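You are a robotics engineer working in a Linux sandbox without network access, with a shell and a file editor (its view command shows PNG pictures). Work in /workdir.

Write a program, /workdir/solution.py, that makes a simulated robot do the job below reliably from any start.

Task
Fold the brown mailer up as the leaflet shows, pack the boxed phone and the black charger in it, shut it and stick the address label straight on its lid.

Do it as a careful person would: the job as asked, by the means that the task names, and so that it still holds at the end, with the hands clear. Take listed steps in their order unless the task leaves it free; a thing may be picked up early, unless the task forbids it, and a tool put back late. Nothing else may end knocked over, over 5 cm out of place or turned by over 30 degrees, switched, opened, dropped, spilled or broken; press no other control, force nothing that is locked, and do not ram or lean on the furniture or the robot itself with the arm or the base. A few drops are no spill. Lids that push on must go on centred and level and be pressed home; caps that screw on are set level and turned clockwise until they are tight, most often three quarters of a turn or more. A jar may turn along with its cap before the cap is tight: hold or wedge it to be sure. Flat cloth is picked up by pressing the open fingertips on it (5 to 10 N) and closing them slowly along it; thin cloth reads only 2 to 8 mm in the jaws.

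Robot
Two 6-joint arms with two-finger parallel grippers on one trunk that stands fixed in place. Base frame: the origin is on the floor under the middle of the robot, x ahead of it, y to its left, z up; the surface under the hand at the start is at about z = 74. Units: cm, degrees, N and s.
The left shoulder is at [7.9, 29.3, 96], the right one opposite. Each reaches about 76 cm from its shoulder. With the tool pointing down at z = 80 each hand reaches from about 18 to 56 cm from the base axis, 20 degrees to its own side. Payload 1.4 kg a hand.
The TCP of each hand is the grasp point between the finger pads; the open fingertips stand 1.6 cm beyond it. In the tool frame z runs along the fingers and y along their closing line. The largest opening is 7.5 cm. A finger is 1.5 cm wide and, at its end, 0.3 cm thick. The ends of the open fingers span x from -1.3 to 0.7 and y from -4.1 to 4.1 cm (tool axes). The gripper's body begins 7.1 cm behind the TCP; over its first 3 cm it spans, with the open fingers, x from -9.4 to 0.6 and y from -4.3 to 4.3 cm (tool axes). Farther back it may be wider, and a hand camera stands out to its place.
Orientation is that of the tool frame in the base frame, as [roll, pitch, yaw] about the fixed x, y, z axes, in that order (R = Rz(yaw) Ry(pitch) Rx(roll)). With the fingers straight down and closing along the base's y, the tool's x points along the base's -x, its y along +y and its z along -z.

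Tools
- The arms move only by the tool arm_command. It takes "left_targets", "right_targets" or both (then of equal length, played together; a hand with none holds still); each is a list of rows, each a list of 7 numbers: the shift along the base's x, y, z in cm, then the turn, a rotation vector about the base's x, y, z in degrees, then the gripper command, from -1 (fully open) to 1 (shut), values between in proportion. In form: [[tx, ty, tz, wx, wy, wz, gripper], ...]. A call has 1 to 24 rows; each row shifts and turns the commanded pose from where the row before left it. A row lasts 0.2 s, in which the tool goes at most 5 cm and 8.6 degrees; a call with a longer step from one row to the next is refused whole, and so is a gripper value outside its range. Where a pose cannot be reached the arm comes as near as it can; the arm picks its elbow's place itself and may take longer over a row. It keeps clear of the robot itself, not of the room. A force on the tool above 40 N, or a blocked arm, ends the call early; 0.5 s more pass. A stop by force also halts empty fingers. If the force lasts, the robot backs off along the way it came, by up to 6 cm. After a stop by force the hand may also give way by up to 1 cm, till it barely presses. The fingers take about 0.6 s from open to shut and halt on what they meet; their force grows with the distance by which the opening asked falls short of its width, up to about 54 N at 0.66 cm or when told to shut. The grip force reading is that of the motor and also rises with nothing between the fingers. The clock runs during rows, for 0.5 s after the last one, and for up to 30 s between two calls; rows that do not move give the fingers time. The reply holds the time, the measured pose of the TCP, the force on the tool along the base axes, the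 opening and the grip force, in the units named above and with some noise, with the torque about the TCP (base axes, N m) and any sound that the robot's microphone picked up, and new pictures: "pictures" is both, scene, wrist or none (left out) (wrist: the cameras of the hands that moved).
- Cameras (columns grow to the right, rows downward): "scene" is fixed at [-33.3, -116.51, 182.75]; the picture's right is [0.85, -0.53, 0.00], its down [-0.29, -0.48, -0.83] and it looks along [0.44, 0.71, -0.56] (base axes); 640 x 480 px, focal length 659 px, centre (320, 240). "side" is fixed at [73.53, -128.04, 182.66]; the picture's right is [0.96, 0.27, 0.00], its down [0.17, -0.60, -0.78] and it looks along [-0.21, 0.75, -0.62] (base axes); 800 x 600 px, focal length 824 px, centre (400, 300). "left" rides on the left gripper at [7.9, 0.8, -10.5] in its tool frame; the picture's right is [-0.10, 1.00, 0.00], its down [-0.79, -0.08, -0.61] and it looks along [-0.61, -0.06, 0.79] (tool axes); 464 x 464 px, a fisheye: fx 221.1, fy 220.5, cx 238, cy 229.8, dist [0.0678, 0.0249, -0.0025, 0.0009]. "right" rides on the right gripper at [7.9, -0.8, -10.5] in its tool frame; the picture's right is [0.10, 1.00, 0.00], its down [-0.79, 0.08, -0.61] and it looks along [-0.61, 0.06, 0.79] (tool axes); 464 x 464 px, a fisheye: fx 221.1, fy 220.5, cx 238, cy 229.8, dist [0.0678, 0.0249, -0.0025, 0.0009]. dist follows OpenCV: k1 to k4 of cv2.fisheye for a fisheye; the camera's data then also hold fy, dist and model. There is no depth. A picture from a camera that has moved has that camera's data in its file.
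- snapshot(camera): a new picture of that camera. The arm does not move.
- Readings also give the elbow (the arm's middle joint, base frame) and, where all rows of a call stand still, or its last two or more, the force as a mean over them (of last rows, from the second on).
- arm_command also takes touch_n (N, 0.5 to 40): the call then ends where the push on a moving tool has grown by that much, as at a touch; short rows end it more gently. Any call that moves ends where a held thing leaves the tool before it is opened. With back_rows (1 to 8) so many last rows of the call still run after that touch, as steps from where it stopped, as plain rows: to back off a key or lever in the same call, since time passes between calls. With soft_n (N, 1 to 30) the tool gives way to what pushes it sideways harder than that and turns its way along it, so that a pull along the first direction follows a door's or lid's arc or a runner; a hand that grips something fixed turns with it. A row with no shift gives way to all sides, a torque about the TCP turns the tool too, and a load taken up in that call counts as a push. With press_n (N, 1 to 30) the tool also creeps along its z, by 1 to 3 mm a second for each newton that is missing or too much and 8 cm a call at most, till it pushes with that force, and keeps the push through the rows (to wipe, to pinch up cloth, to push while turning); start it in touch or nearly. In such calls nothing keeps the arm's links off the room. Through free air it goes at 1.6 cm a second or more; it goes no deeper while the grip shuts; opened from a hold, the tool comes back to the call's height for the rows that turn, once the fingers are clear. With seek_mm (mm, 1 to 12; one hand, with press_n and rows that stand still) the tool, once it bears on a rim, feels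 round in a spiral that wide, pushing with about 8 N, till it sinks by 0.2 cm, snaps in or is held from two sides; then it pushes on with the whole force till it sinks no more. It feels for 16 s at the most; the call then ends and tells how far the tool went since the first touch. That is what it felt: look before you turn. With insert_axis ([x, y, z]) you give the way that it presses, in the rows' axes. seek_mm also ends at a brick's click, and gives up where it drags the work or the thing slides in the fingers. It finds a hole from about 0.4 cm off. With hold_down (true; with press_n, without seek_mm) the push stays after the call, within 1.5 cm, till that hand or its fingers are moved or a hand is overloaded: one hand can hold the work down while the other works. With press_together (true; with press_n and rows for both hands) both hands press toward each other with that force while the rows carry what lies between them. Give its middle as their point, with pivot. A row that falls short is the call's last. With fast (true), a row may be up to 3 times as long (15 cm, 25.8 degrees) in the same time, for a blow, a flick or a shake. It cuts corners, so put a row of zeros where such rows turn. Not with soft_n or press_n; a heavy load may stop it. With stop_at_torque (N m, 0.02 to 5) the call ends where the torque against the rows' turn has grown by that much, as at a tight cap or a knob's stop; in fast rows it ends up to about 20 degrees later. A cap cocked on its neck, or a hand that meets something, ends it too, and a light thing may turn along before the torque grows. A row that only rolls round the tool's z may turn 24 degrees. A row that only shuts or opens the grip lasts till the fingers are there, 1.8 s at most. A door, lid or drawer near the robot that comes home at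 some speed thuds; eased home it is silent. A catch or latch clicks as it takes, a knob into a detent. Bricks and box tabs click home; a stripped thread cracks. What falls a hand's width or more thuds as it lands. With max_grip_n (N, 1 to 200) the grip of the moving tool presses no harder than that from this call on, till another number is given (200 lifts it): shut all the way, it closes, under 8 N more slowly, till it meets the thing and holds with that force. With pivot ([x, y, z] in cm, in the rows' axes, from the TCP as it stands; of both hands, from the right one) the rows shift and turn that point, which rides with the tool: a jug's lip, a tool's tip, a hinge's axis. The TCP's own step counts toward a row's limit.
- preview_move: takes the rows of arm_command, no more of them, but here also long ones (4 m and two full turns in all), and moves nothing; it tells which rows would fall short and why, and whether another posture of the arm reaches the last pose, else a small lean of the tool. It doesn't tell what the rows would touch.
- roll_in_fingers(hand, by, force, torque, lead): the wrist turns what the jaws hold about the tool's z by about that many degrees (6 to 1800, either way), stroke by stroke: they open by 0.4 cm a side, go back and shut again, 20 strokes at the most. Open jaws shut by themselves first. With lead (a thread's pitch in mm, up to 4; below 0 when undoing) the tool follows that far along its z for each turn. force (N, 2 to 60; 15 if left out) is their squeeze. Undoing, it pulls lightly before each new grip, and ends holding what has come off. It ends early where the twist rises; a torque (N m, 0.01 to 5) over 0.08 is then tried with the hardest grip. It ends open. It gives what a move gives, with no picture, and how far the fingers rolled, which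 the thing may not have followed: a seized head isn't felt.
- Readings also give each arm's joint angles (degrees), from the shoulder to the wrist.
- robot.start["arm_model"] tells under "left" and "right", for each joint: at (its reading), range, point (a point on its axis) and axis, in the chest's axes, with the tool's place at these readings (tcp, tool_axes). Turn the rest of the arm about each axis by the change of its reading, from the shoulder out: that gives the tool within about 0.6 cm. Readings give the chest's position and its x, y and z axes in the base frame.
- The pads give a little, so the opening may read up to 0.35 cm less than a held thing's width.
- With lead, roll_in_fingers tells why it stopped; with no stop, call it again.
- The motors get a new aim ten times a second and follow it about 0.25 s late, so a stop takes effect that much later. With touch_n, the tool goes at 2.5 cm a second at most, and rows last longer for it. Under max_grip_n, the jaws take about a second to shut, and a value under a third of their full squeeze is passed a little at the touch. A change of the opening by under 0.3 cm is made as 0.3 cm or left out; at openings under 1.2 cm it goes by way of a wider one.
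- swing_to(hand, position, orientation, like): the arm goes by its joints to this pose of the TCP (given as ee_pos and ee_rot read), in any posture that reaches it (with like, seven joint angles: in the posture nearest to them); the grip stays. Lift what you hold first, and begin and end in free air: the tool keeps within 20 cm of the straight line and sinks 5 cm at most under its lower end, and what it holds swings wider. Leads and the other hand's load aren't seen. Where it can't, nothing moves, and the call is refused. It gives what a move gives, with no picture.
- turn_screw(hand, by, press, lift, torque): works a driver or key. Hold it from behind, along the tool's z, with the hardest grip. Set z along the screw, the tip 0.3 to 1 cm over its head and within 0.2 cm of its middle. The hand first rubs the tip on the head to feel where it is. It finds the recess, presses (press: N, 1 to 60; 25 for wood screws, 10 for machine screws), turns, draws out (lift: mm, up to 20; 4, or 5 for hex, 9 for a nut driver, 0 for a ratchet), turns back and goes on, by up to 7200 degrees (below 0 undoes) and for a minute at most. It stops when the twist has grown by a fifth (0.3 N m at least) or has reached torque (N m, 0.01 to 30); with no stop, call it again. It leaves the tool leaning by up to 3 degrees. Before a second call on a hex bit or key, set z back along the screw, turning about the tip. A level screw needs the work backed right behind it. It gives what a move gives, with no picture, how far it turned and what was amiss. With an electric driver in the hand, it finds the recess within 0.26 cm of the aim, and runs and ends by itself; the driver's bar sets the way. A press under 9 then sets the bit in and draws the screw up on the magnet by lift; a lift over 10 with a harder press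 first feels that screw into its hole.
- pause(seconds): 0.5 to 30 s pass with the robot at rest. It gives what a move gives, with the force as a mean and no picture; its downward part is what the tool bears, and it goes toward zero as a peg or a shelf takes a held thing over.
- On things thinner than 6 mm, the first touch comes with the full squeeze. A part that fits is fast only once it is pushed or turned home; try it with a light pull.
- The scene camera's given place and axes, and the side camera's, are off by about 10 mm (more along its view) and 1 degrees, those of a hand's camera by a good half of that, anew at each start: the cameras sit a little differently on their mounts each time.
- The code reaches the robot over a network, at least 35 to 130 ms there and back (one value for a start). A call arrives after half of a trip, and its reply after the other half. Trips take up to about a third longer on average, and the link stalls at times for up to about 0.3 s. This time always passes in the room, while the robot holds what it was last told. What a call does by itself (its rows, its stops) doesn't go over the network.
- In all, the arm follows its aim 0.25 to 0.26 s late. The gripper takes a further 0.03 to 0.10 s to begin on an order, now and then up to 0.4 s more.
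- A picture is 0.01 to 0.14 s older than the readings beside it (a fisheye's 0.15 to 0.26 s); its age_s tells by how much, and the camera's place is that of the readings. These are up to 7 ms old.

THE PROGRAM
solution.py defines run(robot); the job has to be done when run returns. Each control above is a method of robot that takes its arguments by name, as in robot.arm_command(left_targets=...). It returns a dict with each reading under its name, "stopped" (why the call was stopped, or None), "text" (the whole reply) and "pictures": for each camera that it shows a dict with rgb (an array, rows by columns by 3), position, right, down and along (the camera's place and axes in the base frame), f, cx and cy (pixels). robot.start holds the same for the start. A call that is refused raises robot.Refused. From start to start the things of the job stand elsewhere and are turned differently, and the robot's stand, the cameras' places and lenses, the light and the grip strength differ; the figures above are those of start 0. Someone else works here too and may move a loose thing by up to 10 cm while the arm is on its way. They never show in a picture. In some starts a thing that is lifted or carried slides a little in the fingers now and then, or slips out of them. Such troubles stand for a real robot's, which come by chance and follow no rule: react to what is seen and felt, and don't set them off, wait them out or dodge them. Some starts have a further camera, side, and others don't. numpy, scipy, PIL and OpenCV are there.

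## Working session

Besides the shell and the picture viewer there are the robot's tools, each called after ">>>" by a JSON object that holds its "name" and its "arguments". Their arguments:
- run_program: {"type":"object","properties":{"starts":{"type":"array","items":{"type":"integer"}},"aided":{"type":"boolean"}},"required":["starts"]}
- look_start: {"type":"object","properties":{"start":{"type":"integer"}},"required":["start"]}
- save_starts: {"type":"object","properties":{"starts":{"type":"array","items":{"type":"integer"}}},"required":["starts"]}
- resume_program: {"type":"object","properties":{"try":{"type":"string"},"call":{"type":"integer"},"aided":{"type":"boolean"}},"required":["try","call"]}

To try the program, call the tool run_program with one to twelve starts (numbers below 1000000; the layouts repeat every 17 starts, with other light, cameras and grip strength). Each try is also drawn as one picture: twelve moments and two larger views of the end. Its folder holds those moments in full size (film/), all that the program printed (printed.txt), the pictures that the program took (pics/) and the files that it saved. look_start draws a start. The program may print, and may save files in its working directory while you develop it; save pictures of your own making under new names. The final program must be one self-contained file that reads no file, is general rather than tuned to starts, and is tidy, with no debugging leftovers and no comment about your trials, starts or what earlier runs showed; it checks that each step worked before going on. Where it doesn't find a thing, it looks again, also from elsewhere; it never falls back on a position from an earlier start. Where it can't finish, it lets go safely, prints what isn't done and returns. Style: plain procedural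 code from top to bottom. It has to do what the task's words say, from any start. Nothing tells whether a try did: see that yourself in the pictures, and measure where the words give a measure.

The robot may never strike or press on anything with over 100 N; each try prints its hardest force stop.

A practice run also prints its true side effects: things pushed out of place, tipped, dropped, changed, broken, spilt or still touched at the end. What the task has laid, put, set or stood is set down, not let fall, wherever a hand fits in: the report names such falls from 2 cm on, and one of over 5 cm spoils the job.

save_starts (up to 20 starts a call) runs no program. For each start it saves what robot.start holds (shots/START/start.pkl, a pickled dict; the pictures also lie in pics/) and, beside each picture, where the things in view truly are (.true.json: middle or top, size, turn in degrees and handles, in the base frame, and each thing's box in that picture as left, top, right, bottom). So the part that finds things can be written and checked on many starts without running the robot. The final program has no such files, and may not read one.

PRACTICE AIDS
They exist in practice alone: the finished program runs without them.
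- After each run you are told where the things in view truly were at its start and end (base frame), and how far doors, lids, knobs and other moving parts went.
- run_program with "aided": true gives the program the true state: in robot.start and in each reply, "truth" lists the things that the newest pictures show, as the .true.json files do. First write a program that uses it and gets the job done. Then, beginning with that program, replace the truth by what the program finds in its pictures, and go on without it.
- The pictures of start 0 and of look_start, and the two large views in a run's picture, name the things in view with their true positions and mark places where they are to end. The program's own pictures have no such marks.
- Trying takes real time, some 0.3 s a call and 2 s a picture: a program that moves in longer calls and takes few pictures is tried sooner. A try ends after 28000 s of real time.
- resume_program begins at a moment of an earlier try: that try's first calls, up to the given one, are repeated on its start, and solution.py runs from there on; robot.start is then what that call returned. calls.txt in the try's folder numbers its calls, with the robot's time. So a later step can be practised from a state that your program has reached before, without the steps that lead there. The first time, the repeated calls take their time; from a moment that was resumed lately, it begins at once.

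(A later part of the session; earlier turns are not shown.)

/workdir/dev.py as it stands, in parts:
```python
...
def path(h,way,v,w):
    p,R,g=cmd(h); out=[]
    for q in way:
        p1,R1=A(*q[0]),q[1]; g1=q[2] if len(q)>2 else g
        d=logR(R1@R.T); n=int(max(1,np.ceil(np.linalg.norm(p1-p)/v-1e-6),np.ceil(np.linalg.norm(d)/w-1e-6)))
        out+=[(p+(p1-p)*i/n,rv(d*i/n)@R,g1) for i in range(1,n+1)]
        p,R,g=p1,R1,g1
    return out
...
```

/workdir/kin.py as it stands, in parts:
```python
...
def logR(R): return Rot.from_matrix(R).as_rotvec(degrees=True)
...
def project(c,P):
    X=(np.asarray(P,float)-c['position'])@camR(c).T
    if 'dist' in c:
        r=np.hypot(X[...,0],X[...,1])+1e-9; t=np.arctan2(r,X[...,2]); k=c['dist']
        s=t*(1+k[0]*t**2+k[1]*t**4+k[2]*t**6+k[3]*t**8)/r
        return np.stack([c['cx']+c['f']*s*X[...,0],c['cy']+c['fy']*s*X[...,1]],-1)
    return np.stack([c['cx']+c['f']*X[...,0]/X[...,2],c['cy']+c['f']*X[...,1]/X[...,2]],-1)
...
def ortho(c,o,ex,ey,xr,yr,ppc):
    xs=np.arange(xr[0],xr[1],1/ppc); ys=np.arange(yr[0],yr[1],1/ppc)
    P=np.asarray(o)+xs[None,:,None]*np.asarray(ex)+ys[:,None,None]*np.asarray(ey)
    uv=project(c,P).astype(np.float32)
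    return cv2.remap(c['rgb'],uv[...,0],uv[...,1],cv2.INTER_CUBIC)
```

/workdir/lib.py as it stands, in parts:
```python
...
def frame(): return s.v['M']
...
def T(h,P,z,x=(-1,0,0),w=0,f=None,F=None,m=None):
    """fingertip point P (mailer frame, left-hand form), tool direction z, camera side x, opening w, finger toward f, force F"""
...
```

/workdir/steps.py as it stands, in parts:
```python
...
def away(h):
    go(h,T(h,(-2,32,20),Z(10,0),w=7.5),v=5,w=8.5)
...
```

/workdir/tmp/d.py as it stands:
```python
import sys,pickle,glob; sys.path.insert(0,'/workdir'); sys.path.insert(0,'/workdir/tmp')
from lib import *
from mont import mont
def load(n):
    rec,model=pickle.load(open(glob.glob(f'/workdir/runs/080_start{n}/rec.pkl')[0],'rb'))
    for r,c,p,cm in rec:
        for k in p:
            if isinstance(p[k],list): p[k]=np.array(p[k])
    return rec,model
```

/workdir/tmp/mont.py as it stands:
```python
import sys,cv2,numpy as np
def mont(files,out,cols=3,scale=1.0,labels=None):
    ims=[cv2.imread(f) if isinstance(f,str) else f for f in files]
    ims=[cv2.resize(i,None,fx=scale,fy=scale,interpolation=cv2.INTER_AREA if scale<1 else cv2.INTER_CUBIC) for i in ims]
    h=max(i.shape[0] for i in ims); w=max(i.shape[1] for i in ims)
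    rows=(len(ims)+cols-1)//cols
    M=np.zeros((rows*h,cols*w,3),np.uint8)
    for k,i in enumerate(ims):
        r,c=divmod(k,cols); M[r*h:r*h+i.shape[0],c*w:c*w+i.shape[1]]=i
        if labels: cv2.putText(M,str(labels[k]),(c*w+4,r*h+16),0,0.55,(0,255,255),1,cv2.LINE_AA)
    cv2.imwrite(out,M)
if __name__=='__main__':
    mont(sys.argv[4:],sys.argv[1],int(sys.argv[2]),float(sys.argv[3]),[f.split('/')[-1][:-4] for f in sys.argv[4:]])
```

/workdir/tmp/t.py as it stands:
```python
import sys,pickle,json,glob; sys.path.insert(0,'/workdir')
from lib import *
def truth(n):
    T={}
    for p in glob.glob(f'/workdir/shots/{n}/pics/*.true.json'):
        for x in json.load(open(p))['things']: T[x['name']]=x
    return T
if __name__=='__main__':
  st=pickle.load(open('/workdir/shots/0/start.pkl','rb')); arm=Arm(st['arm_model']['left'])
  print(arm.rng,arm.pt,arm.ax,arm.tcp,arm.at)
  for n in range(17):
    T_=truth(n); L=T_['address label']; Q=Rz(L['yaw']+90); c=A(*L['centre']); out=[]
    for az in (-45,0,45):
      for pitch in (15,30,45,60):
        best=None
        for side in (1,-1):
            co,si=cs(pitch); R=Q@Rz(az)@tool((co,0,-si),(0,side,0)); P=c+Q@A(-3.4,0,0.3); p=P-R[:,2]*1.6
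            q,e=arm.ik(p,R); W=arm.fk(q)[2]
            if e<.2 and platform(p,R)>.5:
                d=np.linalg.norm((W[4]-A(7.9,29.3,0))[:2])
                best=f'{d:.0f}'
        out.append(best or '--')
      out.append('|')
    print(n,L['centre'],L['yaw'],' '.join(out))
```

View /workdir/tmp/a.png

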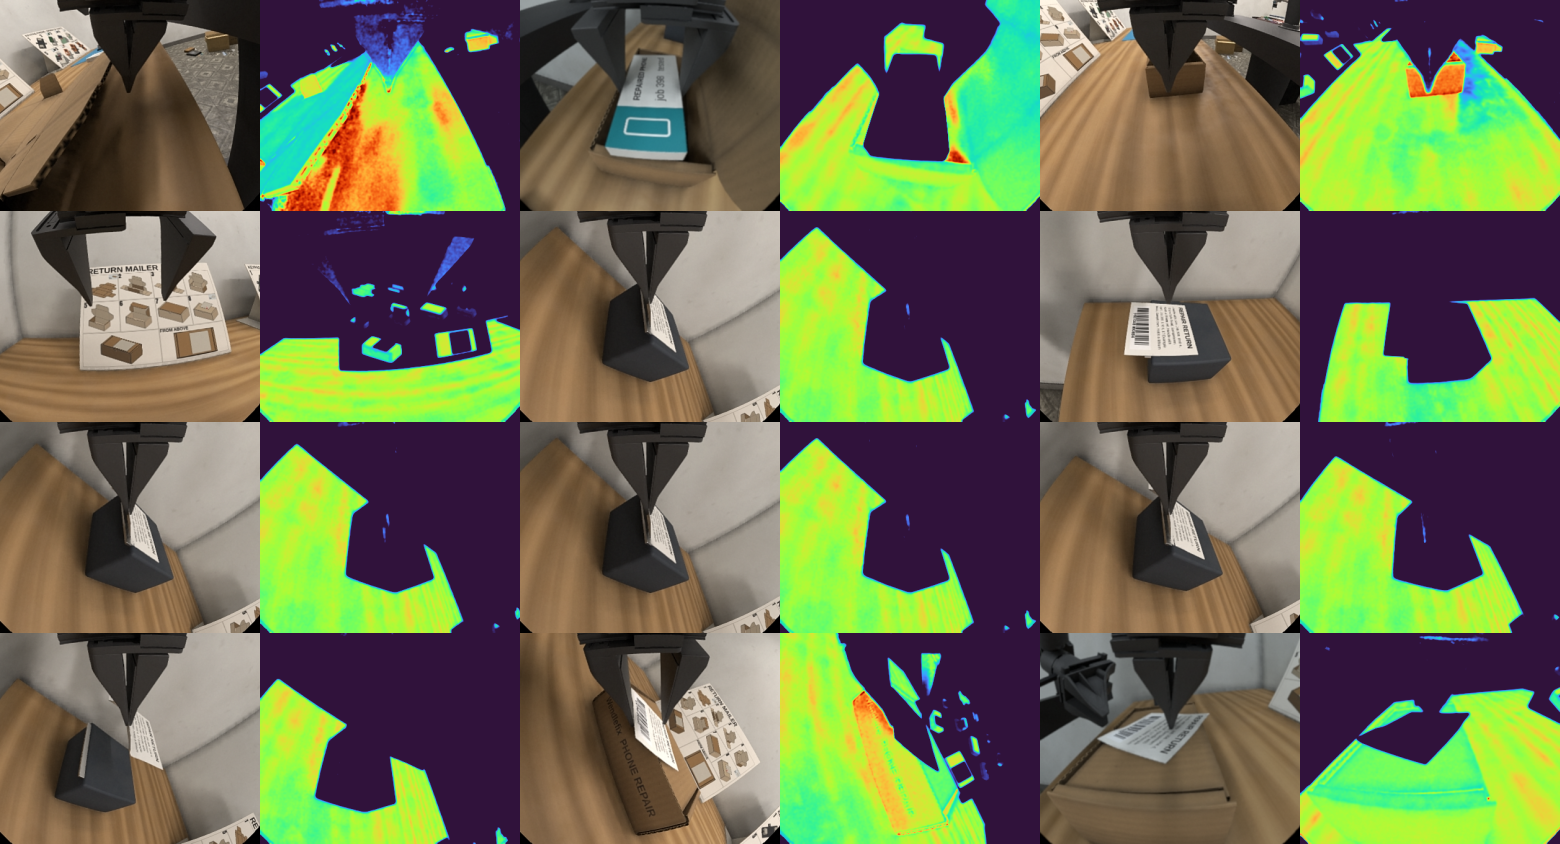

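```bash
cd /workdir; cat > tmp/g1.py <<'E'
from d import *
from t import truth
import collections
acc=collections.defaultdict(list)
for n in range(17):
    T_=truth(n); M=T_['brown mailer']; Q=Rz(M['yaw']+90); o=A(*M['centre'])
    for k,v in T_.items():
        if 'pivot' in v: acc[k].append(np.r_[(Q.T@(A(*v['pivot'])-o))[:2],(Q.T@(A(*v['centre'])-o))[:2]])
for k in sorted(acc): print(k[13:],len(acc[k]),np.mean(acc[k],0),np.std(acc[k],0).max().round(2))
rec,_=load(28); T_={t['name']:t for r in rec for t in r[0]['truth']}; M=T_['brown mailer']; Q=Rz(M['yaw']+90); o=A(*M['centre'])+A(0,0,.2)
im=ortho(rec[7][2],o,-Q[:,1],-Q[:,0],(-26,26),(-30,14),22)
cv2.imwrite('tmp/a.png',cv2.convertScaleAbs(im[...,::-1],alpha=2,beta=-120))
E
python tmp/g1.py
```

```text
back wall 15 [ 5.4  -0.01  8.68 -0.01] 0.06
front wall 13 [-5.37  0.01 -8.61  0.01] 0.05
left back ear 14 [ 8.73  9.49  8.52 11.88] 0.08
left front ear 16 [-8.7   9.49 -8.51 11.89] 0.06
left inner wall 11 [ 0.03 17.    0.03 20.21] 0.11
left lid wing 3 [17.01  8.66 17.17 11.08] 0.12
left outer wall 15 [ 0.    9.84 -0.   13.09] 0.07
left wall top 15 [ 0.01 16.33  0.   16.68] 0.09
lid 3 [11.87 -0.02 17.13 -0.03] 0.12
right back ear 10 [  8.72  -9.5    8.51 -11.89] 0.07
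right front ear 11 [ -8.74  -9.46  -8.54 -11.84] 0.06
right inner wall 14 [ -0.01 -17.    -0.01 -20.19] 0.11
right lid wing 5 [ 16.98  -8.74  17.11 -11.12] 0.1
right outer wall 16 [  0.01  -9.82   0.02 -13.1 ] 0.07
right wall top 15 [ -0.01 -16.32   0.   -16.68] 0.08
```

View /workdir/tmp/a.png

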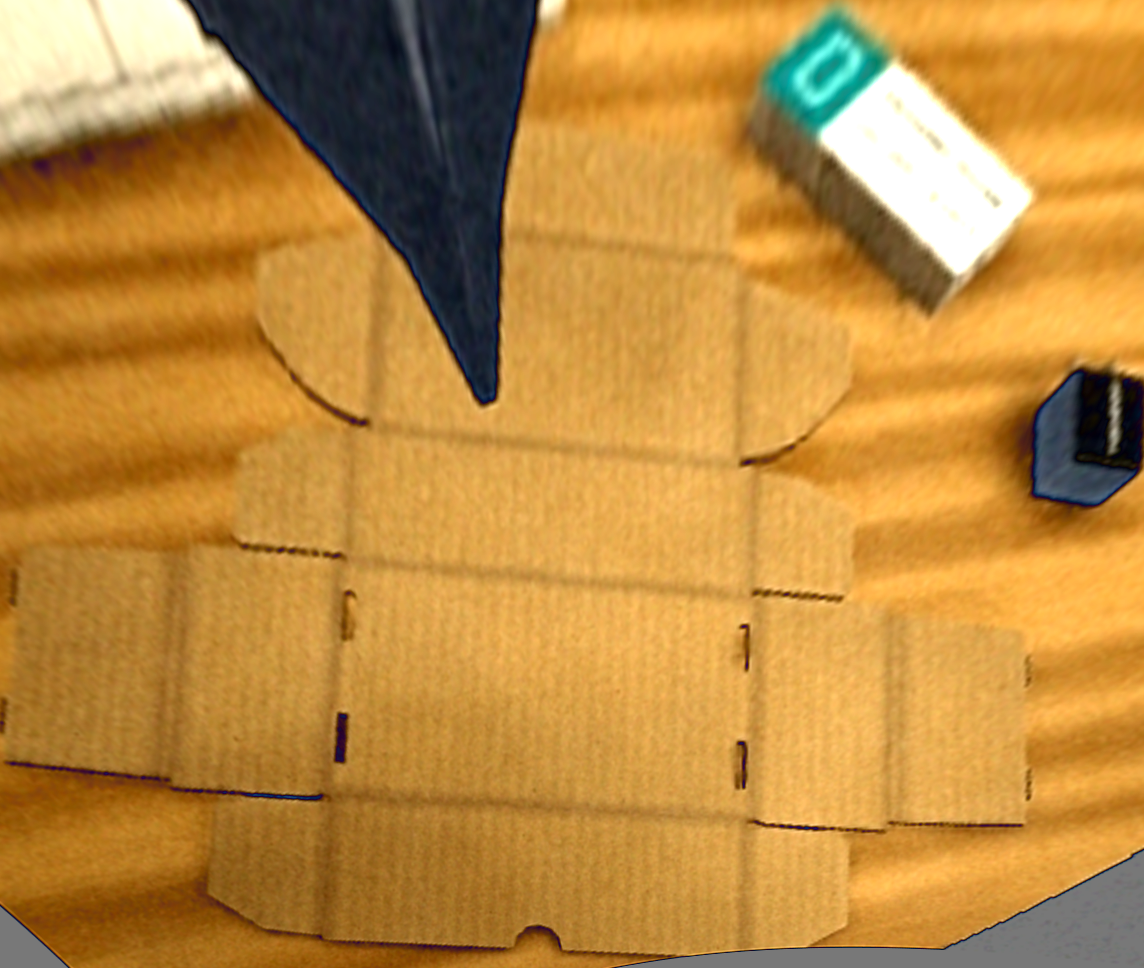

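```bash
cd /workdir; mkdir -p src; cat > src/p1_math.py <<'E'
import re
from types import SimpleNamespace

import cv2
import numpy as np

HANDS = ('left', 'right')
SIDE = {'left': 1, 'right': -1}
OTHER = {'left': 'right', 'right': 'left'}
TABLE = 74.0
UP = np.array([0., 0., 1.])

S = SimpleNamespace()


# ---------------------------------------------------------------- rotations

def vec(*values):
    return np.array(values, float)


def unit(v):
    return v / (np.linalg.norm(v, axis=-1, keepdims=True) + 1e-12)


def cos_sin(degrees):
    return np.cos(np.radians(degrees)), np.sin(np.radians(degrees))


def rot(w):
    """The matrix of a rotation vector in degrees."""
    return cv2.Rodrigues(np.radians(np.asarray(w, float)))[0]


def rotvec(R):
    return np.degrees(cv2.Rodrigues(np.ascontiguousarray(R))[0].ravel())


def rot_x(a):
    return rot((a, 0, 0))


def rot_y(a):
    return rot((0, a, 0))


def rot_z(a):
    return rot((0, 0, a))


def heading(R):
    return float(np.degrees(np.arctan2(R[1, 0], R[0, 0])))


def wrapped(angle, period=360):
    return (angle + period / 2) % period - period / 2
E
cat > src/p3_see.py <<'E'
from p1_math import *


# ---------------------------------------------------------------- cameras

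def project(view, points):
    """Pixels of points given in the base frame."""
    X = (points - view.position) @ view.axes
    radius = np.hypot(X[..., 0], X[..., 1]) + 1e-9
    angle = np.minimum(np.arctan2(radius, X[..., 2]), 1.4)
    bent = angle * np.polyval(view.lens, angle ** 2)
    return view.centre + view.focal * X[..., :2] * (bent / radius)[..., None]


def rays(view, pixels):
    xy = (np.asarray(pixels, float) - view.centre) / view.focal
    bent = np.linalg.norm(xy, axis=-1, keepdims=True) + 1e-9
    angle = bent
    for _ in range(12):
        angle = bent / np.polyval(view.lens, angle ** 2)
    return np.concatenate([np.sin(angle) * xy / bent, np.cos(angle)], -1) @ view.axes.T


def sample(image, pixels):
    flat = pixels.reshape(len(pixels), -1, 2).astype(np.float32)
    values = cv2.remap(image, flat[..., 0], flat[..., 1], cv2.INTER_LINEAR)
    return values.reshape(pixels.shape[:-1] + image.shape[2:])


def disc(radius):
    return cv2.getStructuringElement(cv2.MORPH_ELLIPSE, (2 * radius + 1,) * 2)


def make_view(picture):
    """A hand camera's picture as brightness and brownness, both logarithmic, with its masks."""
    log = np.log(cv2.GaussianBlur(picture['rgb'].astype(np.float32), (0, 0), 0.7) + 4)
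    light, brown = log.mean(2), log[..., 0] - log[..., 2]
    smooth = cv2.GaussianBlur(brown, (0, 0), 1.5)
    wood = np.percentile(smooth[light > np.median(light)], 85)
    wood_light = np.median(light[abs(smooth - wood) < 0.1])
    dark = (light < wood_light - 0.55) & (smooth < wood - 0.4)
    dark = cv2.dilate(cv2.morphologyEx(dark.astype(np.uint8), cv2.MORPH_OPEN, disc(3)), disc(3))
    clear = 1 - dark
    clear[:4] = clear[-4:] = clear[:, :4] = clear[:, -4:] = 0
    u, _, vt = np.linalg.svd(np.array([picture['right'], picture['down'], picture['along']]).T)
    return SimpleNamespace(
        position=vec(*picture['position']), axes=u @ vt, centre=vec(picture['cx'], picture['cy']),
        focal=vec(picture['f'], picture['fy']), lens=[*picture['dist'][::-1], 1], log=log,
        tones=np.dstack([light - wood_light, brown - wood]), clear=clear.astype(np.float32))


# ---------------------------------------------------------------- the mailer's shape
# Mailer frame: origin on the table under the middle of the base, u toward the lid, v to the left.

CARD = 0.3
DEPTH, WIDTH, HEIGHT = 5.39, 9.83, 6.48
EAR_V, WING_V, LID_LENGTH = 9.5, 8.68, 10.52
LID_U = DEPTH + HEIGHT


def symmetric(half, flip):
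    return half + [(flip[0] * u, flip[1] * v) for u, v in half[::-1]]


def mailer_panels():
    """name: (parent, direction from the crease outward, distance of the crease, outline)."""
    about_u, about_v = (1, -1), (-1, 1)
    ear = [(5.7, EAR_V), (5.7, 14.2), (6.1, 14.6), (10.1, 14.6), (11.7, 11.9), (11.7, EAR_V)]
    wing = [(12.1, WING_V), (12.4, 10.1), (13.3, 11.6), (14.6, 12.8), (16.4, 13.8), (18.4, 14.2),
            (20.6, 14.2), (21.9, 11.0), (22.1, WING_V)]
    panels = {
        'base': (None, (0, 0), 0, symmetric([(-DEPTH, WIDTH), (DEPTH, WIDTH)], about_u)),
        'front': ('base', (-1, 0), DEPTH, symmetric(
            [(-DEPTH, EAR_V), (-LID_U, EAR_V), (-LID_U, 1.1), (-11.1, 0.8), (-10.8, 0.01)], about_u)),
        'back': ('base', (1, 0), DEPTH, symmetric([(DEPTH, EAR_V), (LID_U, EAR_V)], about_u)),
        'lid': ('back', (1, 0), LID_U, symmetric([(LID_U, WING_V), (22.39, WING_V)], about_u)),
        'flap': ('lid', (1, 0), 22.39, symmetric([(22.39, 8.3), (27.3, 8.3), (28.3, 7.3)], about_u)),
    }
    for hand, side in SIDE.items():
        for name, parent, crease, outline in (
                ('front ear', 'front', EAR_V, [(-u, v) for u, v in ear]),
                ('back ear', 'back', EAR_V, ear),
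                ('wing', 'lid', WING_V, wing),
                ('wall', 'base', WIDTH, symmetric([(DEPTH, WIDTH), (DEPTH, 16.33)], about_v)),
                ('rim', hand + ' wall', 16.33, symmetric([(5.0, 16.33), (5.0, 17.0)], about_v)),
                ('liner', hand + ' rim', 17.0, symmetric([(5.0, 17.0), (4.6, 23.4)], about_v))):
            panels[f'{hand} {name}'] = (parent, (0, side), crease, [(u, side * v) for u, v in outline])
    return panels


PANELS = mailer_panels()
NAMES = list(PANELS)


def panel_map():
    """Which panel lies where in the flat blank, 20 cells to the cm; -1 where there is none."""
    cells = np.full((1200, 1200), -1, np.int16)
    for index, (_, _, _, outline) in enumerate(PANELS.values()):
        cv2.fillPoly(cells, [np.round((np.array(outline)[:, ::-1] + 30) * 320).astype(np.int32)], index, shift=4)
    return cells


PANEL_MAP = panel_map()


def panel_at(flat):
    cell = np.clip(np.round((flat[..., :2] + 30) * 20), 0, 1199).astype(int)
    return PANEL_MAP[cell[..., 0], cell[..., 1]]


def mailer_edges():
    """Short pieces of all edges: (panel, middle, half tangent, outward normal, is a crease)."""
    pieces = []
    for index, (parent, _, _, outline) in enumerate(PANELS.values()):
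        corners = np.c_[outline, np.zeros(len(outline))]
        for a, b in zip(corners, np.roll(corners, -1, 0)):
            count = int(round(np.linalg.norm(b - a) / 1.3))
            out = unit(np.cross(b - a, UP))
            out *= np.sign(cv2.contourArea(corners[:, :2].astype(np.float32), True))
            for k in range(count):
                middle = a + (b - a) * (k + 0.5) / count
                beyond = panel_at(middle + 0.1 * out)
                joined = beyond >= 0 and index == NAMES.index(PANELS[NAMES[beyond]][0] or NAMES[beyond])
                crease = beyond >= 0 and NAMES[beyond] == parent
                if not joined:
                    pieces.append((index, middle, (b - a) / count / 2, out, crease))
    return [np.array(column) for column in zip(*pieces)]


EDGES = mailer_edges()


def panel_frames(origin, axes, folds):
    """Turn and shift that take each panel from the flat blank to its place."""
    frames = {None: (axes, origin + axes[:, 2] * CARD / 2)}
    for name, (parent, out, crease, _) in PANELS.items():
        R, t = frames[parent]
        out = vec(*out, 0)
        turn = rot(vec(out[1], -out[0], 0) * folds.get(name, 0))
        frames[name] = (R @ turn, t + R @ (out - turn @ out) * crease)
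    return np.array([frames[n][0] for n in NAMES]), np.array([frames[n][1] for n in NAMES])


def placed_edges(origin, axes, folds, eye):
    """The pieces of the mailer's edges that show from a point: (panel, middle, half tangent, normal)."""
    R, t = panel_frames(origin, axes, folds)
    panel, middle, half, out, crease = EDGES
    middle, half, out = (np.einsum('nij,nj->ni', R[panel], x) for x in (middle, half, out))
    middle = middle + t[panel]
    sight = unit(eye - middle)
    facing = np.sum(sight * R[panel, :, 2], 1)
    lift = R[panel, :, 2] * (np.sign(facing) * CARD / 2)[:, None]
    folded = np.array([abs(folds.get(name, 0)) > 45 for name in NAMES])[panel]
    near = ~crease | folded
    far = ~crease & (np.sum(sight * out, 1) > 0.25)
    pick = np.r_[np.flatnonzero(near), np.flatnonzero(far)]
    points = np.r_[(middle + lift * ~crease[:, None])[near], (middle - lift)[far]]
    local, eyes = np.einsum('pnj,pji->pni', points - t[:, None], R), np.einsum('pj,pji->pi', eye - t, R)[:, None]
    share = local[..., 2] / (local[..., 2] - eyes[..., 2] + 1e-9)
    hidden = (panel_at(local + share[..., None] * (eyes - local)) == np.arange(len(NAMES))[:, None])
    hidden &= (share > 0) & (share < 1) & (abs(local[..., 2]) > 0.2)
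    shown = ~hidden.any(0)
    return panel[pick][shown], points[shown], half[pick][shown], out[pick][shown]


# ---------------------------------------------------------------- fitting edges

def edge_marks(view, points, halves, reach):
    """Where the picture has edges across each piece, up to `reach` pixels off."""
    pixels = project(view, points)
    along = project(view, points + halves) - pixels
    normals = unit(along[:, ::-1] * (1, -1))
    steps = np.arange(-reach - 2, reach + 3)
    grid = (pixels[:, None, None] + normals[:, None, None] * steps[:, None, None]
            + along[:, None, None] * np.linspace(-0.8, 0.8, 5)[:, None])
    profile = sample(view.tones, grid).mean(2)
    slope = np.hypot(*((profile[:, 2:] - profile[:, :-2]) * (0.5, 0.9)).transpose(2, 0, 1))
    before, here, after = slope[:, :-2], slope[:, 1:-1], slope[:, 2:]
    clear = sample(view.clear, grid[:, 2:-2, 2]) > 0.5
    strength = np.where((here > before) & (here >= after) & clear, here ** 2 / (here ** 2 + 0.03 ** 2), 0)
    offsets = steps[2:-2] + np.clip((after - before) / (4 * here - 2 * before - 2 * after + 1e-9), -0.5, 0.5)
    usable = clear[:, reach] & (np.linalg.norm(along, axis=1) > 0.8)
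    return pixels, normals, offsets, strength * usable[:, None], usable


def pose_jacobian(view, points, normals, pivot):
    """How far each piece moves across itself, in pixels, per cm of shift and degree of turn."""
    pixels = project(view, points)
    shift = np.stack([np.sum((project(view, points + 0.01 * e) - pixels) * normals, 1) * 100 for e in np.eye(3)], 1)
    return np.c_[shift, np.radians(np.cross(points - pivot, shift))]


def pull_to_edges(J, offsets, strength, information, gap, widths):
    """The step that best lays the pieces on edges, given a prior that is `gap` away."""
    step = np.zeros(J.shape[1])
    for width in widths:
        weight = strength * np.exp(-0.5 * ((offsets - (J @ step)[:, None]) / width) ** 2)
        total = weight.sum(1)
        aim = (weight * offsets).sum(1) / (total + 1e-9)
        trust = total / (total + 0.2) / (2 * width) ** 2
        firmness = (J.T * trust) @ J + information
        step = np.linalg.solve(firmness, (J.T * trust) @ aim + information @ gap)
    return step, firmness


def support(offsets, strength, width=1.0):
    return (strength * np.exp(-0.5 * (offsets / width) ** 2)).max(1)
E
cat > tmp/f1.py <<'E'
from d import *
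sys.path.insert(0,'/workdir/src')
from p3_see import *
import p3_see as V
def fit6(view,o,Q,folds={},sig=(1.5,1.5,1.5,4,4,4)):
    # turn about the camera
    info=np.diag(1/np.array(sig)**2.); tot=np.zeros(6)
    for reach,widths in ((22,np.geomspace(10,3,10)),(8,np.geomspace(3.5,1.2,6)),(4,[1.2,1,.9,.8,.8]),(3,[.8]*3)):
        pan,P,Hf,out=placed_edges(o,Q,folds,view.position)
        px,nr,off,st,ok=edge_marks(view,P,Hf,reach); J=pose_jacobian(view,P,nr,view.position)
        d,firm=pull_to_edges(J,off,st,info,-tot,widths); tot+=d
        o=view.position+rot(d[3:])@(o-view.position)+d[:3]; Q=rot(d[3:])@Q
    return o,Q,support(off,st)[ok].mean(),ok.sum(),firm
def draw(view,rgb,o,Q,folds={},k=2):
    pan,P,Hf,out=placed_edges(o,Q,folds,view.position); im=cv2.resize(rgb[...,::-1],None,fx=k,fy=k,interpolation=cv2.INTER_CUBIC)
    for p in (V.project(view,P)+.5)*k-.5: cv2.circle(im,tuple(np.round(p*16).astype(int).tolist()),10,(0,255,0),-1,cv2.LINE_AA,4)
    return im[::-1,::-1].copy()
if __name__=='__main__':
  import time; out={}
  for n in (18,21,25,28,31,33):
    rec,_=load(n); M={t['name']:t for r in rec for t in r[0]['truth']}['brown mailer']; Q0=Rz(M['yaw']+90); o0=A(*M['centre'][:2],74); ims=[]; row=[]
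    for i,(r,c,p,cm) in enumerate(rec):
        if c=='scene': continue
        t=time.time(); view=make_view(p); o,Q,sc,m,firm=fit6(view,o0,Q0); out[n,i]=(o,Q,sc,m,firm,o0,Q0); row.append(f'{sc:.2f}')
        ims.append(draw(view,p['rgb'],o,Q,k=1)[100:])
    print(n,*row,time.time()-t)
    if n==int(sys.argv[1]): mont(ims[2:],'tmp/a.png',5,.7,['']*24)
  pickle.dump(out,open('tmp/fits.pkl','wb'))
E
python tmp/f1.py 28
```

```text
18 0.24 0.66 0.67 0.67 0.69 0.68 0.70 0.26 0.71 0.33 0.30 0.16 0.24 0.21 0.67 0.62 0.58 0.74 0.71 0.66 0.54 0.59 0.58 0.68 0.024483680725097656
21 0.58 0.64 0.57 0.64 0.62 0.63 0.59 0.17 0.56 0.58 0.53 0.58 0.60 0.43 0.65 0.65 0.56 0.62 0.66 0.67 0.64 0.65 0.65 0.69 0.025568723678588867
25 0.65 0.69 0.63 0.67 0.61 0.67 0.66 0.34 0.64 0.71 0.62 0.48 0.60 0.55 0.61 0.68 0.70 0.76 0.73 0.68 0.68 0.70 0.77 0.68 0.02393174171447754
28 0.72 0.67 0.72 0.68 0.29 0.67 0.72 0.38 0.73 0.65 0.68 0.39 0.37 0.47 0.34 0.66 0.62 0.73 0.71 0.65 0.62 0.70 0.73 0.65 0.026228666305541992
31 0.70 0.68 0.70 0.68 0.64 0.71 0.70 0.71 0.77 0.76 0.65 0.68 0.65 0.81 0.64 0.68 0.68 0.67 0.74 0.65 0.67 0.60 0.65 0.67 0.02711319923400879
33 0.38 0.57 0.63 0.58 0.71 0.59 0.67 0.38 0.71 0.70 0.26 0.23 0.29 0.34 0.71 0.62 0.32 0.62 0.64 0.62 0.60 0.63 0.65 0.60 0.0324554443359375
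```

```bash
cd /workdir; cat > tmp/f2.py <<'E'
from f1 import *
out={}
for n in (18,21,25,28,31,33):
    rec,_=load(n); M={t['name']:t for r in rec for t in r[0]['truth']}['brown mailer']; Q0=Rz(M['yaw']+90); o0=A(*M['centre'][:2],74); ims=[]; row=[]
    for i,(r,c,p,cm) in enumerate(rec):
        if c=='scene': continue
        view=make_view(p); best=None
        for a,b in [(0,0)]+[(a,b) for a in (-8,-4,0,4,8) for b in (-8,-4,0,4,8)]:
            W=rot(view.axes@A(a,b,0)); f=fit6(view,view.position+W@(o0-view.position),W@Q0)
            if best is None or f[2]*f[3]>best[2]*best[3]: best=f
        o,Q,sc,m,firm=fit6(view,*best[:2]); out[n,i]=(o,Q,sc,m,firm,o0,Q0); row.append(f'{sc:.2f}')
        # true camera pose
        W=Q0@Q.T; pt=o0+W@(view.position-o); tcp=A(*r[c+'_ee_pos'])
        if n in (18,28): print(n,i,c,f'{sc:.2f}',m,'rot',logR(W).round(1),'cam',pt-view.position,'tcp',o0+W@(tcp-o)-tcp)
        ims.append(draw(view,p['rgb'],o,Q,k=1)[100:])
    print(n,*row)
    if n==int(sys.argv[1]): mont(ims[2:],'tmp/a.png',5,.7,['']*24)
pickle.dump(out,open('tmp/fits.pkl','wb'))
E
python tmp/f2.py 18
```

```text
Traceback (most recent call last):
  File "/workdir/tmp/f2.py", line 13, in <module>
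    W=Q0@Q.T; pt=o0+W@(view.position-o); tcp=A(*r[c+'_ee_pos'])
                                                ~^^^^^^^^^^^^^
KeyError: 'left_ee_pos'
```

```bash
cd /workdir; cat > tmp/d.py <<'E'
import sys,pickle,glob; sys.path.insert(0,'/workdir'); sys.path.insert(0,'/workdir/tmp')
from lib import *
from mont import mont
def logs(d):
    out=[]; f=open(d+'/log.pkl','rb')
    try:
        while 1: out.append(pickle.load(f))
    except EOFError: return out
def load(n):
    d=f'/workdir/runs/080_start{n}'; rec,model=pickle.load(open(d+'/rec.pkl','rb')); L=[x[0] for x in logs(d)]; k=0
    for r,c,p,cm in rec:
        for x in p:
            if isinstance(p[x],list): p[x]=np.array(p[x])
        k=max([k]+[i for i,l in enumerate(L) if i<len(L) and all(np.allclose(logs_[i][1][h][0],cm[h][0]) for h in H)]) if 0 else k
    full=logs(d)
    for r,c,p,cm in rec:
        m=[l for l,cc in full if all(np.allclose(cc[h][0],cm[h][0]) and cc[h][2]==cm[h][2] for h in H)][-1]
        for x in m: r.setdefault(x,m[x])
    return rec,model
E
python -c "
import sys; sys.path.insert(0,'tmp')
from d import *
import pickle
print(pickle.load(open('runs/080_start18/rec.pkl','rb'))[0][0][0].keys()); print(load(18)[0][0][0].keys())"; python tmp/f2.py 18
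```

```text
dict_keys(['stopped', 'taken', 'truth'])
dict_keys(['stopped', 'taken', 'truth', 'time', 'left_ee_pos', 'left_ee_rot', 'left_contact_force', 'left_mean force', 'left_torque', 'left_gripper_width', 'left_grip_force', 'left_joint angles', 'left_elbow', 'right_ee_pos', 'right_ee_rot', 'right_contact_force', 'right_mean force', 'right_torque', 'right_gripper_width', 'right_grip_force', 'right_joint angles', 'right_elbow', "left joints allow a turn about the tool's z of", "right joints allow a turn about the tool's z of", 'chest position', 'chest axes'])
18 0 left 0.66 211 rot [0.9 6.4 2.7] cam [1.05 0.44 0.2 ] tcp [ 0.03  1.01 -0.8 ]
18 1 right 0.66 184 rot [ 0.5 -4.   0.5] cam [-0.54  0.53 -0.19] tcp [0.06 0.69 0.49]
18 2 left 0.67 220 rot [1.1 6.3 2.8] cam [1.03 0.34 0.34] tcp [ 0.02  0.95 -0.64]
18 3 right 0.67 179 rot [ 0.8 -3.5  0.6] cam [-0.23  0.35 -0.12] tcp [0.31 0.57 0.49]
18 4 left 0.69 181 rot [-1.8  6.5  2.8] cam [ 0.49 -0.29  0.49] tcp [-0.31  0.   -0.73]
18 5 right 0.69 139 rot [-0.5 -4.3  0.5] cam [-0.85  0.5  -0.27] tcp [-0.37  0.55  0.58]
18 7 left 0.70 183 rot [1.1 6.8 2.5] cam [1.22 0.59 0.28] tcp [ 0.31  1.18 -0.92]
18 8 left 0.69 127 rot [1.1 5.9 1.8] cam [ 1.21  1.18 -0.56] tcp [ 0.73  1.65 -1.81]
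18 9 left 0.72 152 rot [2.5 6.1 2.8] cam [1.42 0.25 0.6 ] tcp [ 0.38  1.02 -0.15]
18 10 left 0.79 95 rot [1.  6.1 2.6] cam [ 1.88  1.04 -0.14] tcp [ 0.46  1.41 -0.46]
18 11 left 0.69 181 rot [2.  7.  2.5] cam [0.59 0.39 0.24] tcp [ 0.02  0.85 -0.59]
18 12 left 0.64 186 rot [3.3 6.3 2.6] cam [ 0.26  1.05 -1.08] tcp [ 0.13  1.46 -1.89]
18 13 left 0.64 210 rot [0.9 7.9 1.4] cam [-0.25  0.05 -1.15] tcp [-0.06  0.05 -1.27]
18 14 left 0.66 202 rot [4.5 5.9 2.3] cam [ 0.62  1.5  -0.62] tcp [ 0.46  2.   -1.58]
18 15 left 0.67 207 rot [-2.   6.4  2.4] cam [ 1.01 -0.09  0.12] tcp [ 0.04 -0.01 -0.91]
18 16 right 0.63 158 rot [-0.2 -3.8 -0.1] cam [-0.69  0.99  0.3 ] tcp [-0.18  0.94  0.98]
18 17 right 0.71 128 rot [-0.1 -3.  -0.5] cam [-0.61  1.76  0.63] tcp [-0.39  1.64  1.29]
18 18 right 0.73 149 rot [ 0.8 -3.7  0.8] cam [-0.43  0.49 -0.16] tcp [0.22 0.74 0.32]
18 19 right 0.71 146 rot [-0.1 -3.6  0.9] cam [-0.24  0.47  0.24] tcp [0.51 0.54 0.57]
18 20 right 0.65 162 rot [ 0.8 -3.7  0.5] cam [-0.64  0.39  0.08] tcp [-0.23  0.53  0.52]
18 21 right 0.68 116 rot [ 0.9 -2.7  0.6] cam [-0.96  0.44  0.82] tcp [-0.83  0.55  1.08]
18 22 right 0.69 133 rot [-0.  -3.3  0.6] cam [-0.61  0.01  0.75] tcp [-0.69  0.    0.71]
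18 23 right 0.75 113 rot [ 1.7 -2.7  0.5] cam [-1.1   0.42  0.56] tcp [-0.95  0.59  0.96]
18 24 right 0.68 189 rot [-0.2 -3.9  0.8] cam [-0.47  0.44 -0.41] tcp [0.07 0.54 0.27]
18 0.66 0.66 0.67 0.67 0.69 0.69 0.70 0.69 0.72 0.79 0.69 0.64 0.64 0.66 0.67 0.63 0.71 0.73 0.71 0.65 0.68 0.69 0.75 0.68
21 0.58 0.64 0.58 0.64 0.62 0.64 0.59 0.61 0.57 0.58 0.54 0.58 0.61 0.59 0.65 0.65 0.57 0.62 0.67 0.67 0.64 0.65 0.66 0.70
25 0.65 0.69 0.63 0.67 0.61 0.68 0.67 0.65 0.65 0.71 0.63 0.61 0.61 0.68 0.63 0.67 0.68 0.76 0.73 0.68 0.68 0.70 0.76 0.68
28 0 left 0.72 213 rot [-3.7 -1.8  2.9] cam [-0.08 -0.38 -0.47] tcp [ 0.29 -0.5  -0.08]
28 1 right 0.67 184 rot [-0.1  2.6  4. ] cam [ 1.4  -1.89 -0.35] tcp [ 0.82 -1.29 -0.77]
28 2 left 0.72 199 rot [-3.7 -1.8  2.9] cam [-0.09 -0.37 -0.47] tcp [ 0.28 -0.48 -0.07]
28 3 right 0.69 162 rot [-0.1  2.5  4.1] cam [ 1.31 -1.93 -0.43] tcp [ 0.74 -1.32 -0.82]
28 4 left 0.73 198 rot [-3.5 -3.2  2. ] cam [ 0.17 -0.03 -0.55] tcp [ 0.56 -0.02  0.14]
28 5 right 0.67 148 rot [0.2 1.8 4.1] cam [ 0.87 -0.98 -0.86] tcp [ 0.56 -0.16 -1.21]
28 7 left 0.72 190 rot [-3.9 -1.2  2.3] cam [ 0.2  -0.32 -0.25] tcp [ 0.45 -0.42  0.11]
28 8 left 0.69 151 rot [-5.  -1.2  1. ] cam [ 0.27 -0.18 -0.17] tcp [ 0.37 -0.32  0.17]
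28 9 left 0.73 164 rot [-3.  -0.7  3. ] cam [-0.36 -0.46 -0.45] tcp [-0.02 -0.69 -0.17]
28 10 left 0.65 177 rot [-3.1 -1.9  3.3] cam [0.22 0.04 0.03] tcp [ 0.21 -0.25 -0.14]
28 11 left 0.68 211 rot [-3.4 -1.   2.9] cam [-0.87 -0.58 -0.61] tcp [-0.24 -0.76  0.05]
28 12 left 0.73 111 rot [-3.9  0.4  1.5] cam [-1.05 -0.47 -0.44] tcp [-0.77 -0.78  0.37]
28 13 left 0.59 107 rot [-3.5  0.6  1.2] cam [-0.74 -0.53 -0.02] tcp [-0.48 -0.57  0.79]
28 14 left 0.74 113 rot [-3.8  0.9  1.6] cam [-1.35 -0.62 -0.53] tcp [-1.11 -0.95  0.26]
28 15 left 0.72 226 rot [-3.3 -3.4  2.3] cam [ 0.01 -0.05 -0.75] tcp [ 0.54 -0.11 -0.08]
28 16 right 0.66 168 rot [-1.   2.8  4.3] cam [ 1.57 -2.1  -0.39] tcp [ 0.99 -1.49 -0.92]
28 17 right 0.61 135 rot [-3.6  2.6  4. ] cam [ 1.21 -2.03 -0.4 ] tcp [ 0.92 -1.46 -1.03]
28 18 right 0.74 105 rot [0.7 2.4 3.9] cam [ 2.02 -1.83 -0.6 ] tcp [ 1.28 -1.29 -0.79]
28 19 right 0.71 92 rot [-4.9  3.4  3.5] cam [-0.25 -0.04 -0.31] tcp [-0.48 -0.65 -0.02]
28 20 right 0.63 142 rot [0.5 1.  3.4] cam [ 1.76 -0.25 -0.65] tcp [ 1.03  0.06 -0.63]
28 21 right 0.62 187 rot [-1.8  0.8  4.1] cam [ 1.5   0.41 -0.25] tcp [ 0.58  0.28 -0.64]
28 22 right 0.69 182 rot [ 1.2 -0.6  2.3] cam [0.95 0.92 0.15] tcp [0.44 0.91 0.43]
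28 23 right 0.73 172 rot [-2.   0.7  4.5] cam [ 1.83  0.24 -0.3 ] tcp [ 0.83  0.04 -0.72]
28 24 right 0.65 182 rot [0.9 2.4 4.3] cam [ 1.23 -1.23 -0.13] tcp [ 0.76 -0.38 -0.51]
28 0.72 0.67 0.72 0.69 0.73 0.67 0.72 0.69 0.73 0.65 0.68 0.73 0.59 0.74 0.72 0.66 0.61 0.74 0.71 0.63 0.62 0.69 0.73 0.65
31 0.70 0.68 0.70 0.69 0.65 0.70 0.70 0.71 0.77 0.76 0.65 0.68 0.65 0.81 0.65 0.70 0.68 0.68 0.75 0.65 0.68 0.61 0.65 0.67
33 0.71 0.57 0.73 0.58 0.72 0.59 0.72 0.72 0.72 0.70 0.68 0.70 0.53 0.74 0.71 0.62 0.62 0.63 0.64 0.62 0.60 0.65 0.64 0.60
```

```bash
cd /workdir; cat > tmp/f3.py <<'E'
from f1 import *
F=pickle.load(open('tmp/fits.pkl','rb')); ppc=26
us=np.arange(29.5,-13,-1/ppc); vs=np.arange(25,-25,-1/ppc); acc=0; W=0
for n in (18,21,25,28,31,33):
    rec,_=load(n)
    for i,(r,c,p,cm) in enumerate(rec):
        if c=='scene': continue
        view=make_view(p); o,Q=F[n,i][:2]
        P=o+us[:,None,None]*Q[:,0]+vs[None,:,None]*Q[:,1]+.3*Q[:,2]; px=V.project(view,P); d=view.position-P; r_=np.linalg.norm(d,axis=-1)
        w=((d@Q[:,2])/r_)**3/r_**3*(V.sample(view.clear,px)>.9)*(V.sample(view.tones,px)[...,1]>-.35)
        t=V.sample(view.tones-cv2.GaussianBlur(np.clip(view.tones,-.4,.4),(0,0),12),px); acc=acc+t*w[...,None]; W=W+w
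m=acc/W[...,None]; pickle.dump(m,open('tmp/avg.pkl','wb'))
E
python tmp/f3.py; cat > tmp/f4.py <<'E'
from f1 import *
m=pickle.load(open('tmp/avg.pkl','rb')); ppc=26; m=(m+m[:,::-1])/2
g=np.dstack([128+m[...,0]*400-m[...,1]*700,128+m[...,0]*400,128+m[...,0]*400+m[...,1]*700]); g=np.clip(g,0,255).astype(np.uint8).copy()
for nm,(_,_,_,ol) in PANELS.items():
    if 'right' in nm: continue
    pts=np.array([((25-v)*ppc,(29.5-u)*ppc) for u,v in ol if v>=0 ]); cv2.polylines(g,[np.round(pts*16).astype(np.int32)],'left' in nm,(0,255,0),1,cv2.LINE_AA,4)
for u in range(-12,29,2): cv2.putText(g,str(u),(1265,int((29.5-u)*ppc)+4),0,.45,(0,0,0)); cv2.line(g,(1250,int((29.5-u)*ppc)),(1262,int((29.5-u)*ppc)),(0,0,0))
cv2.imwrite('tmp/a.png',g)
E
python tmp/f4.py
```

```text
(no output)
```

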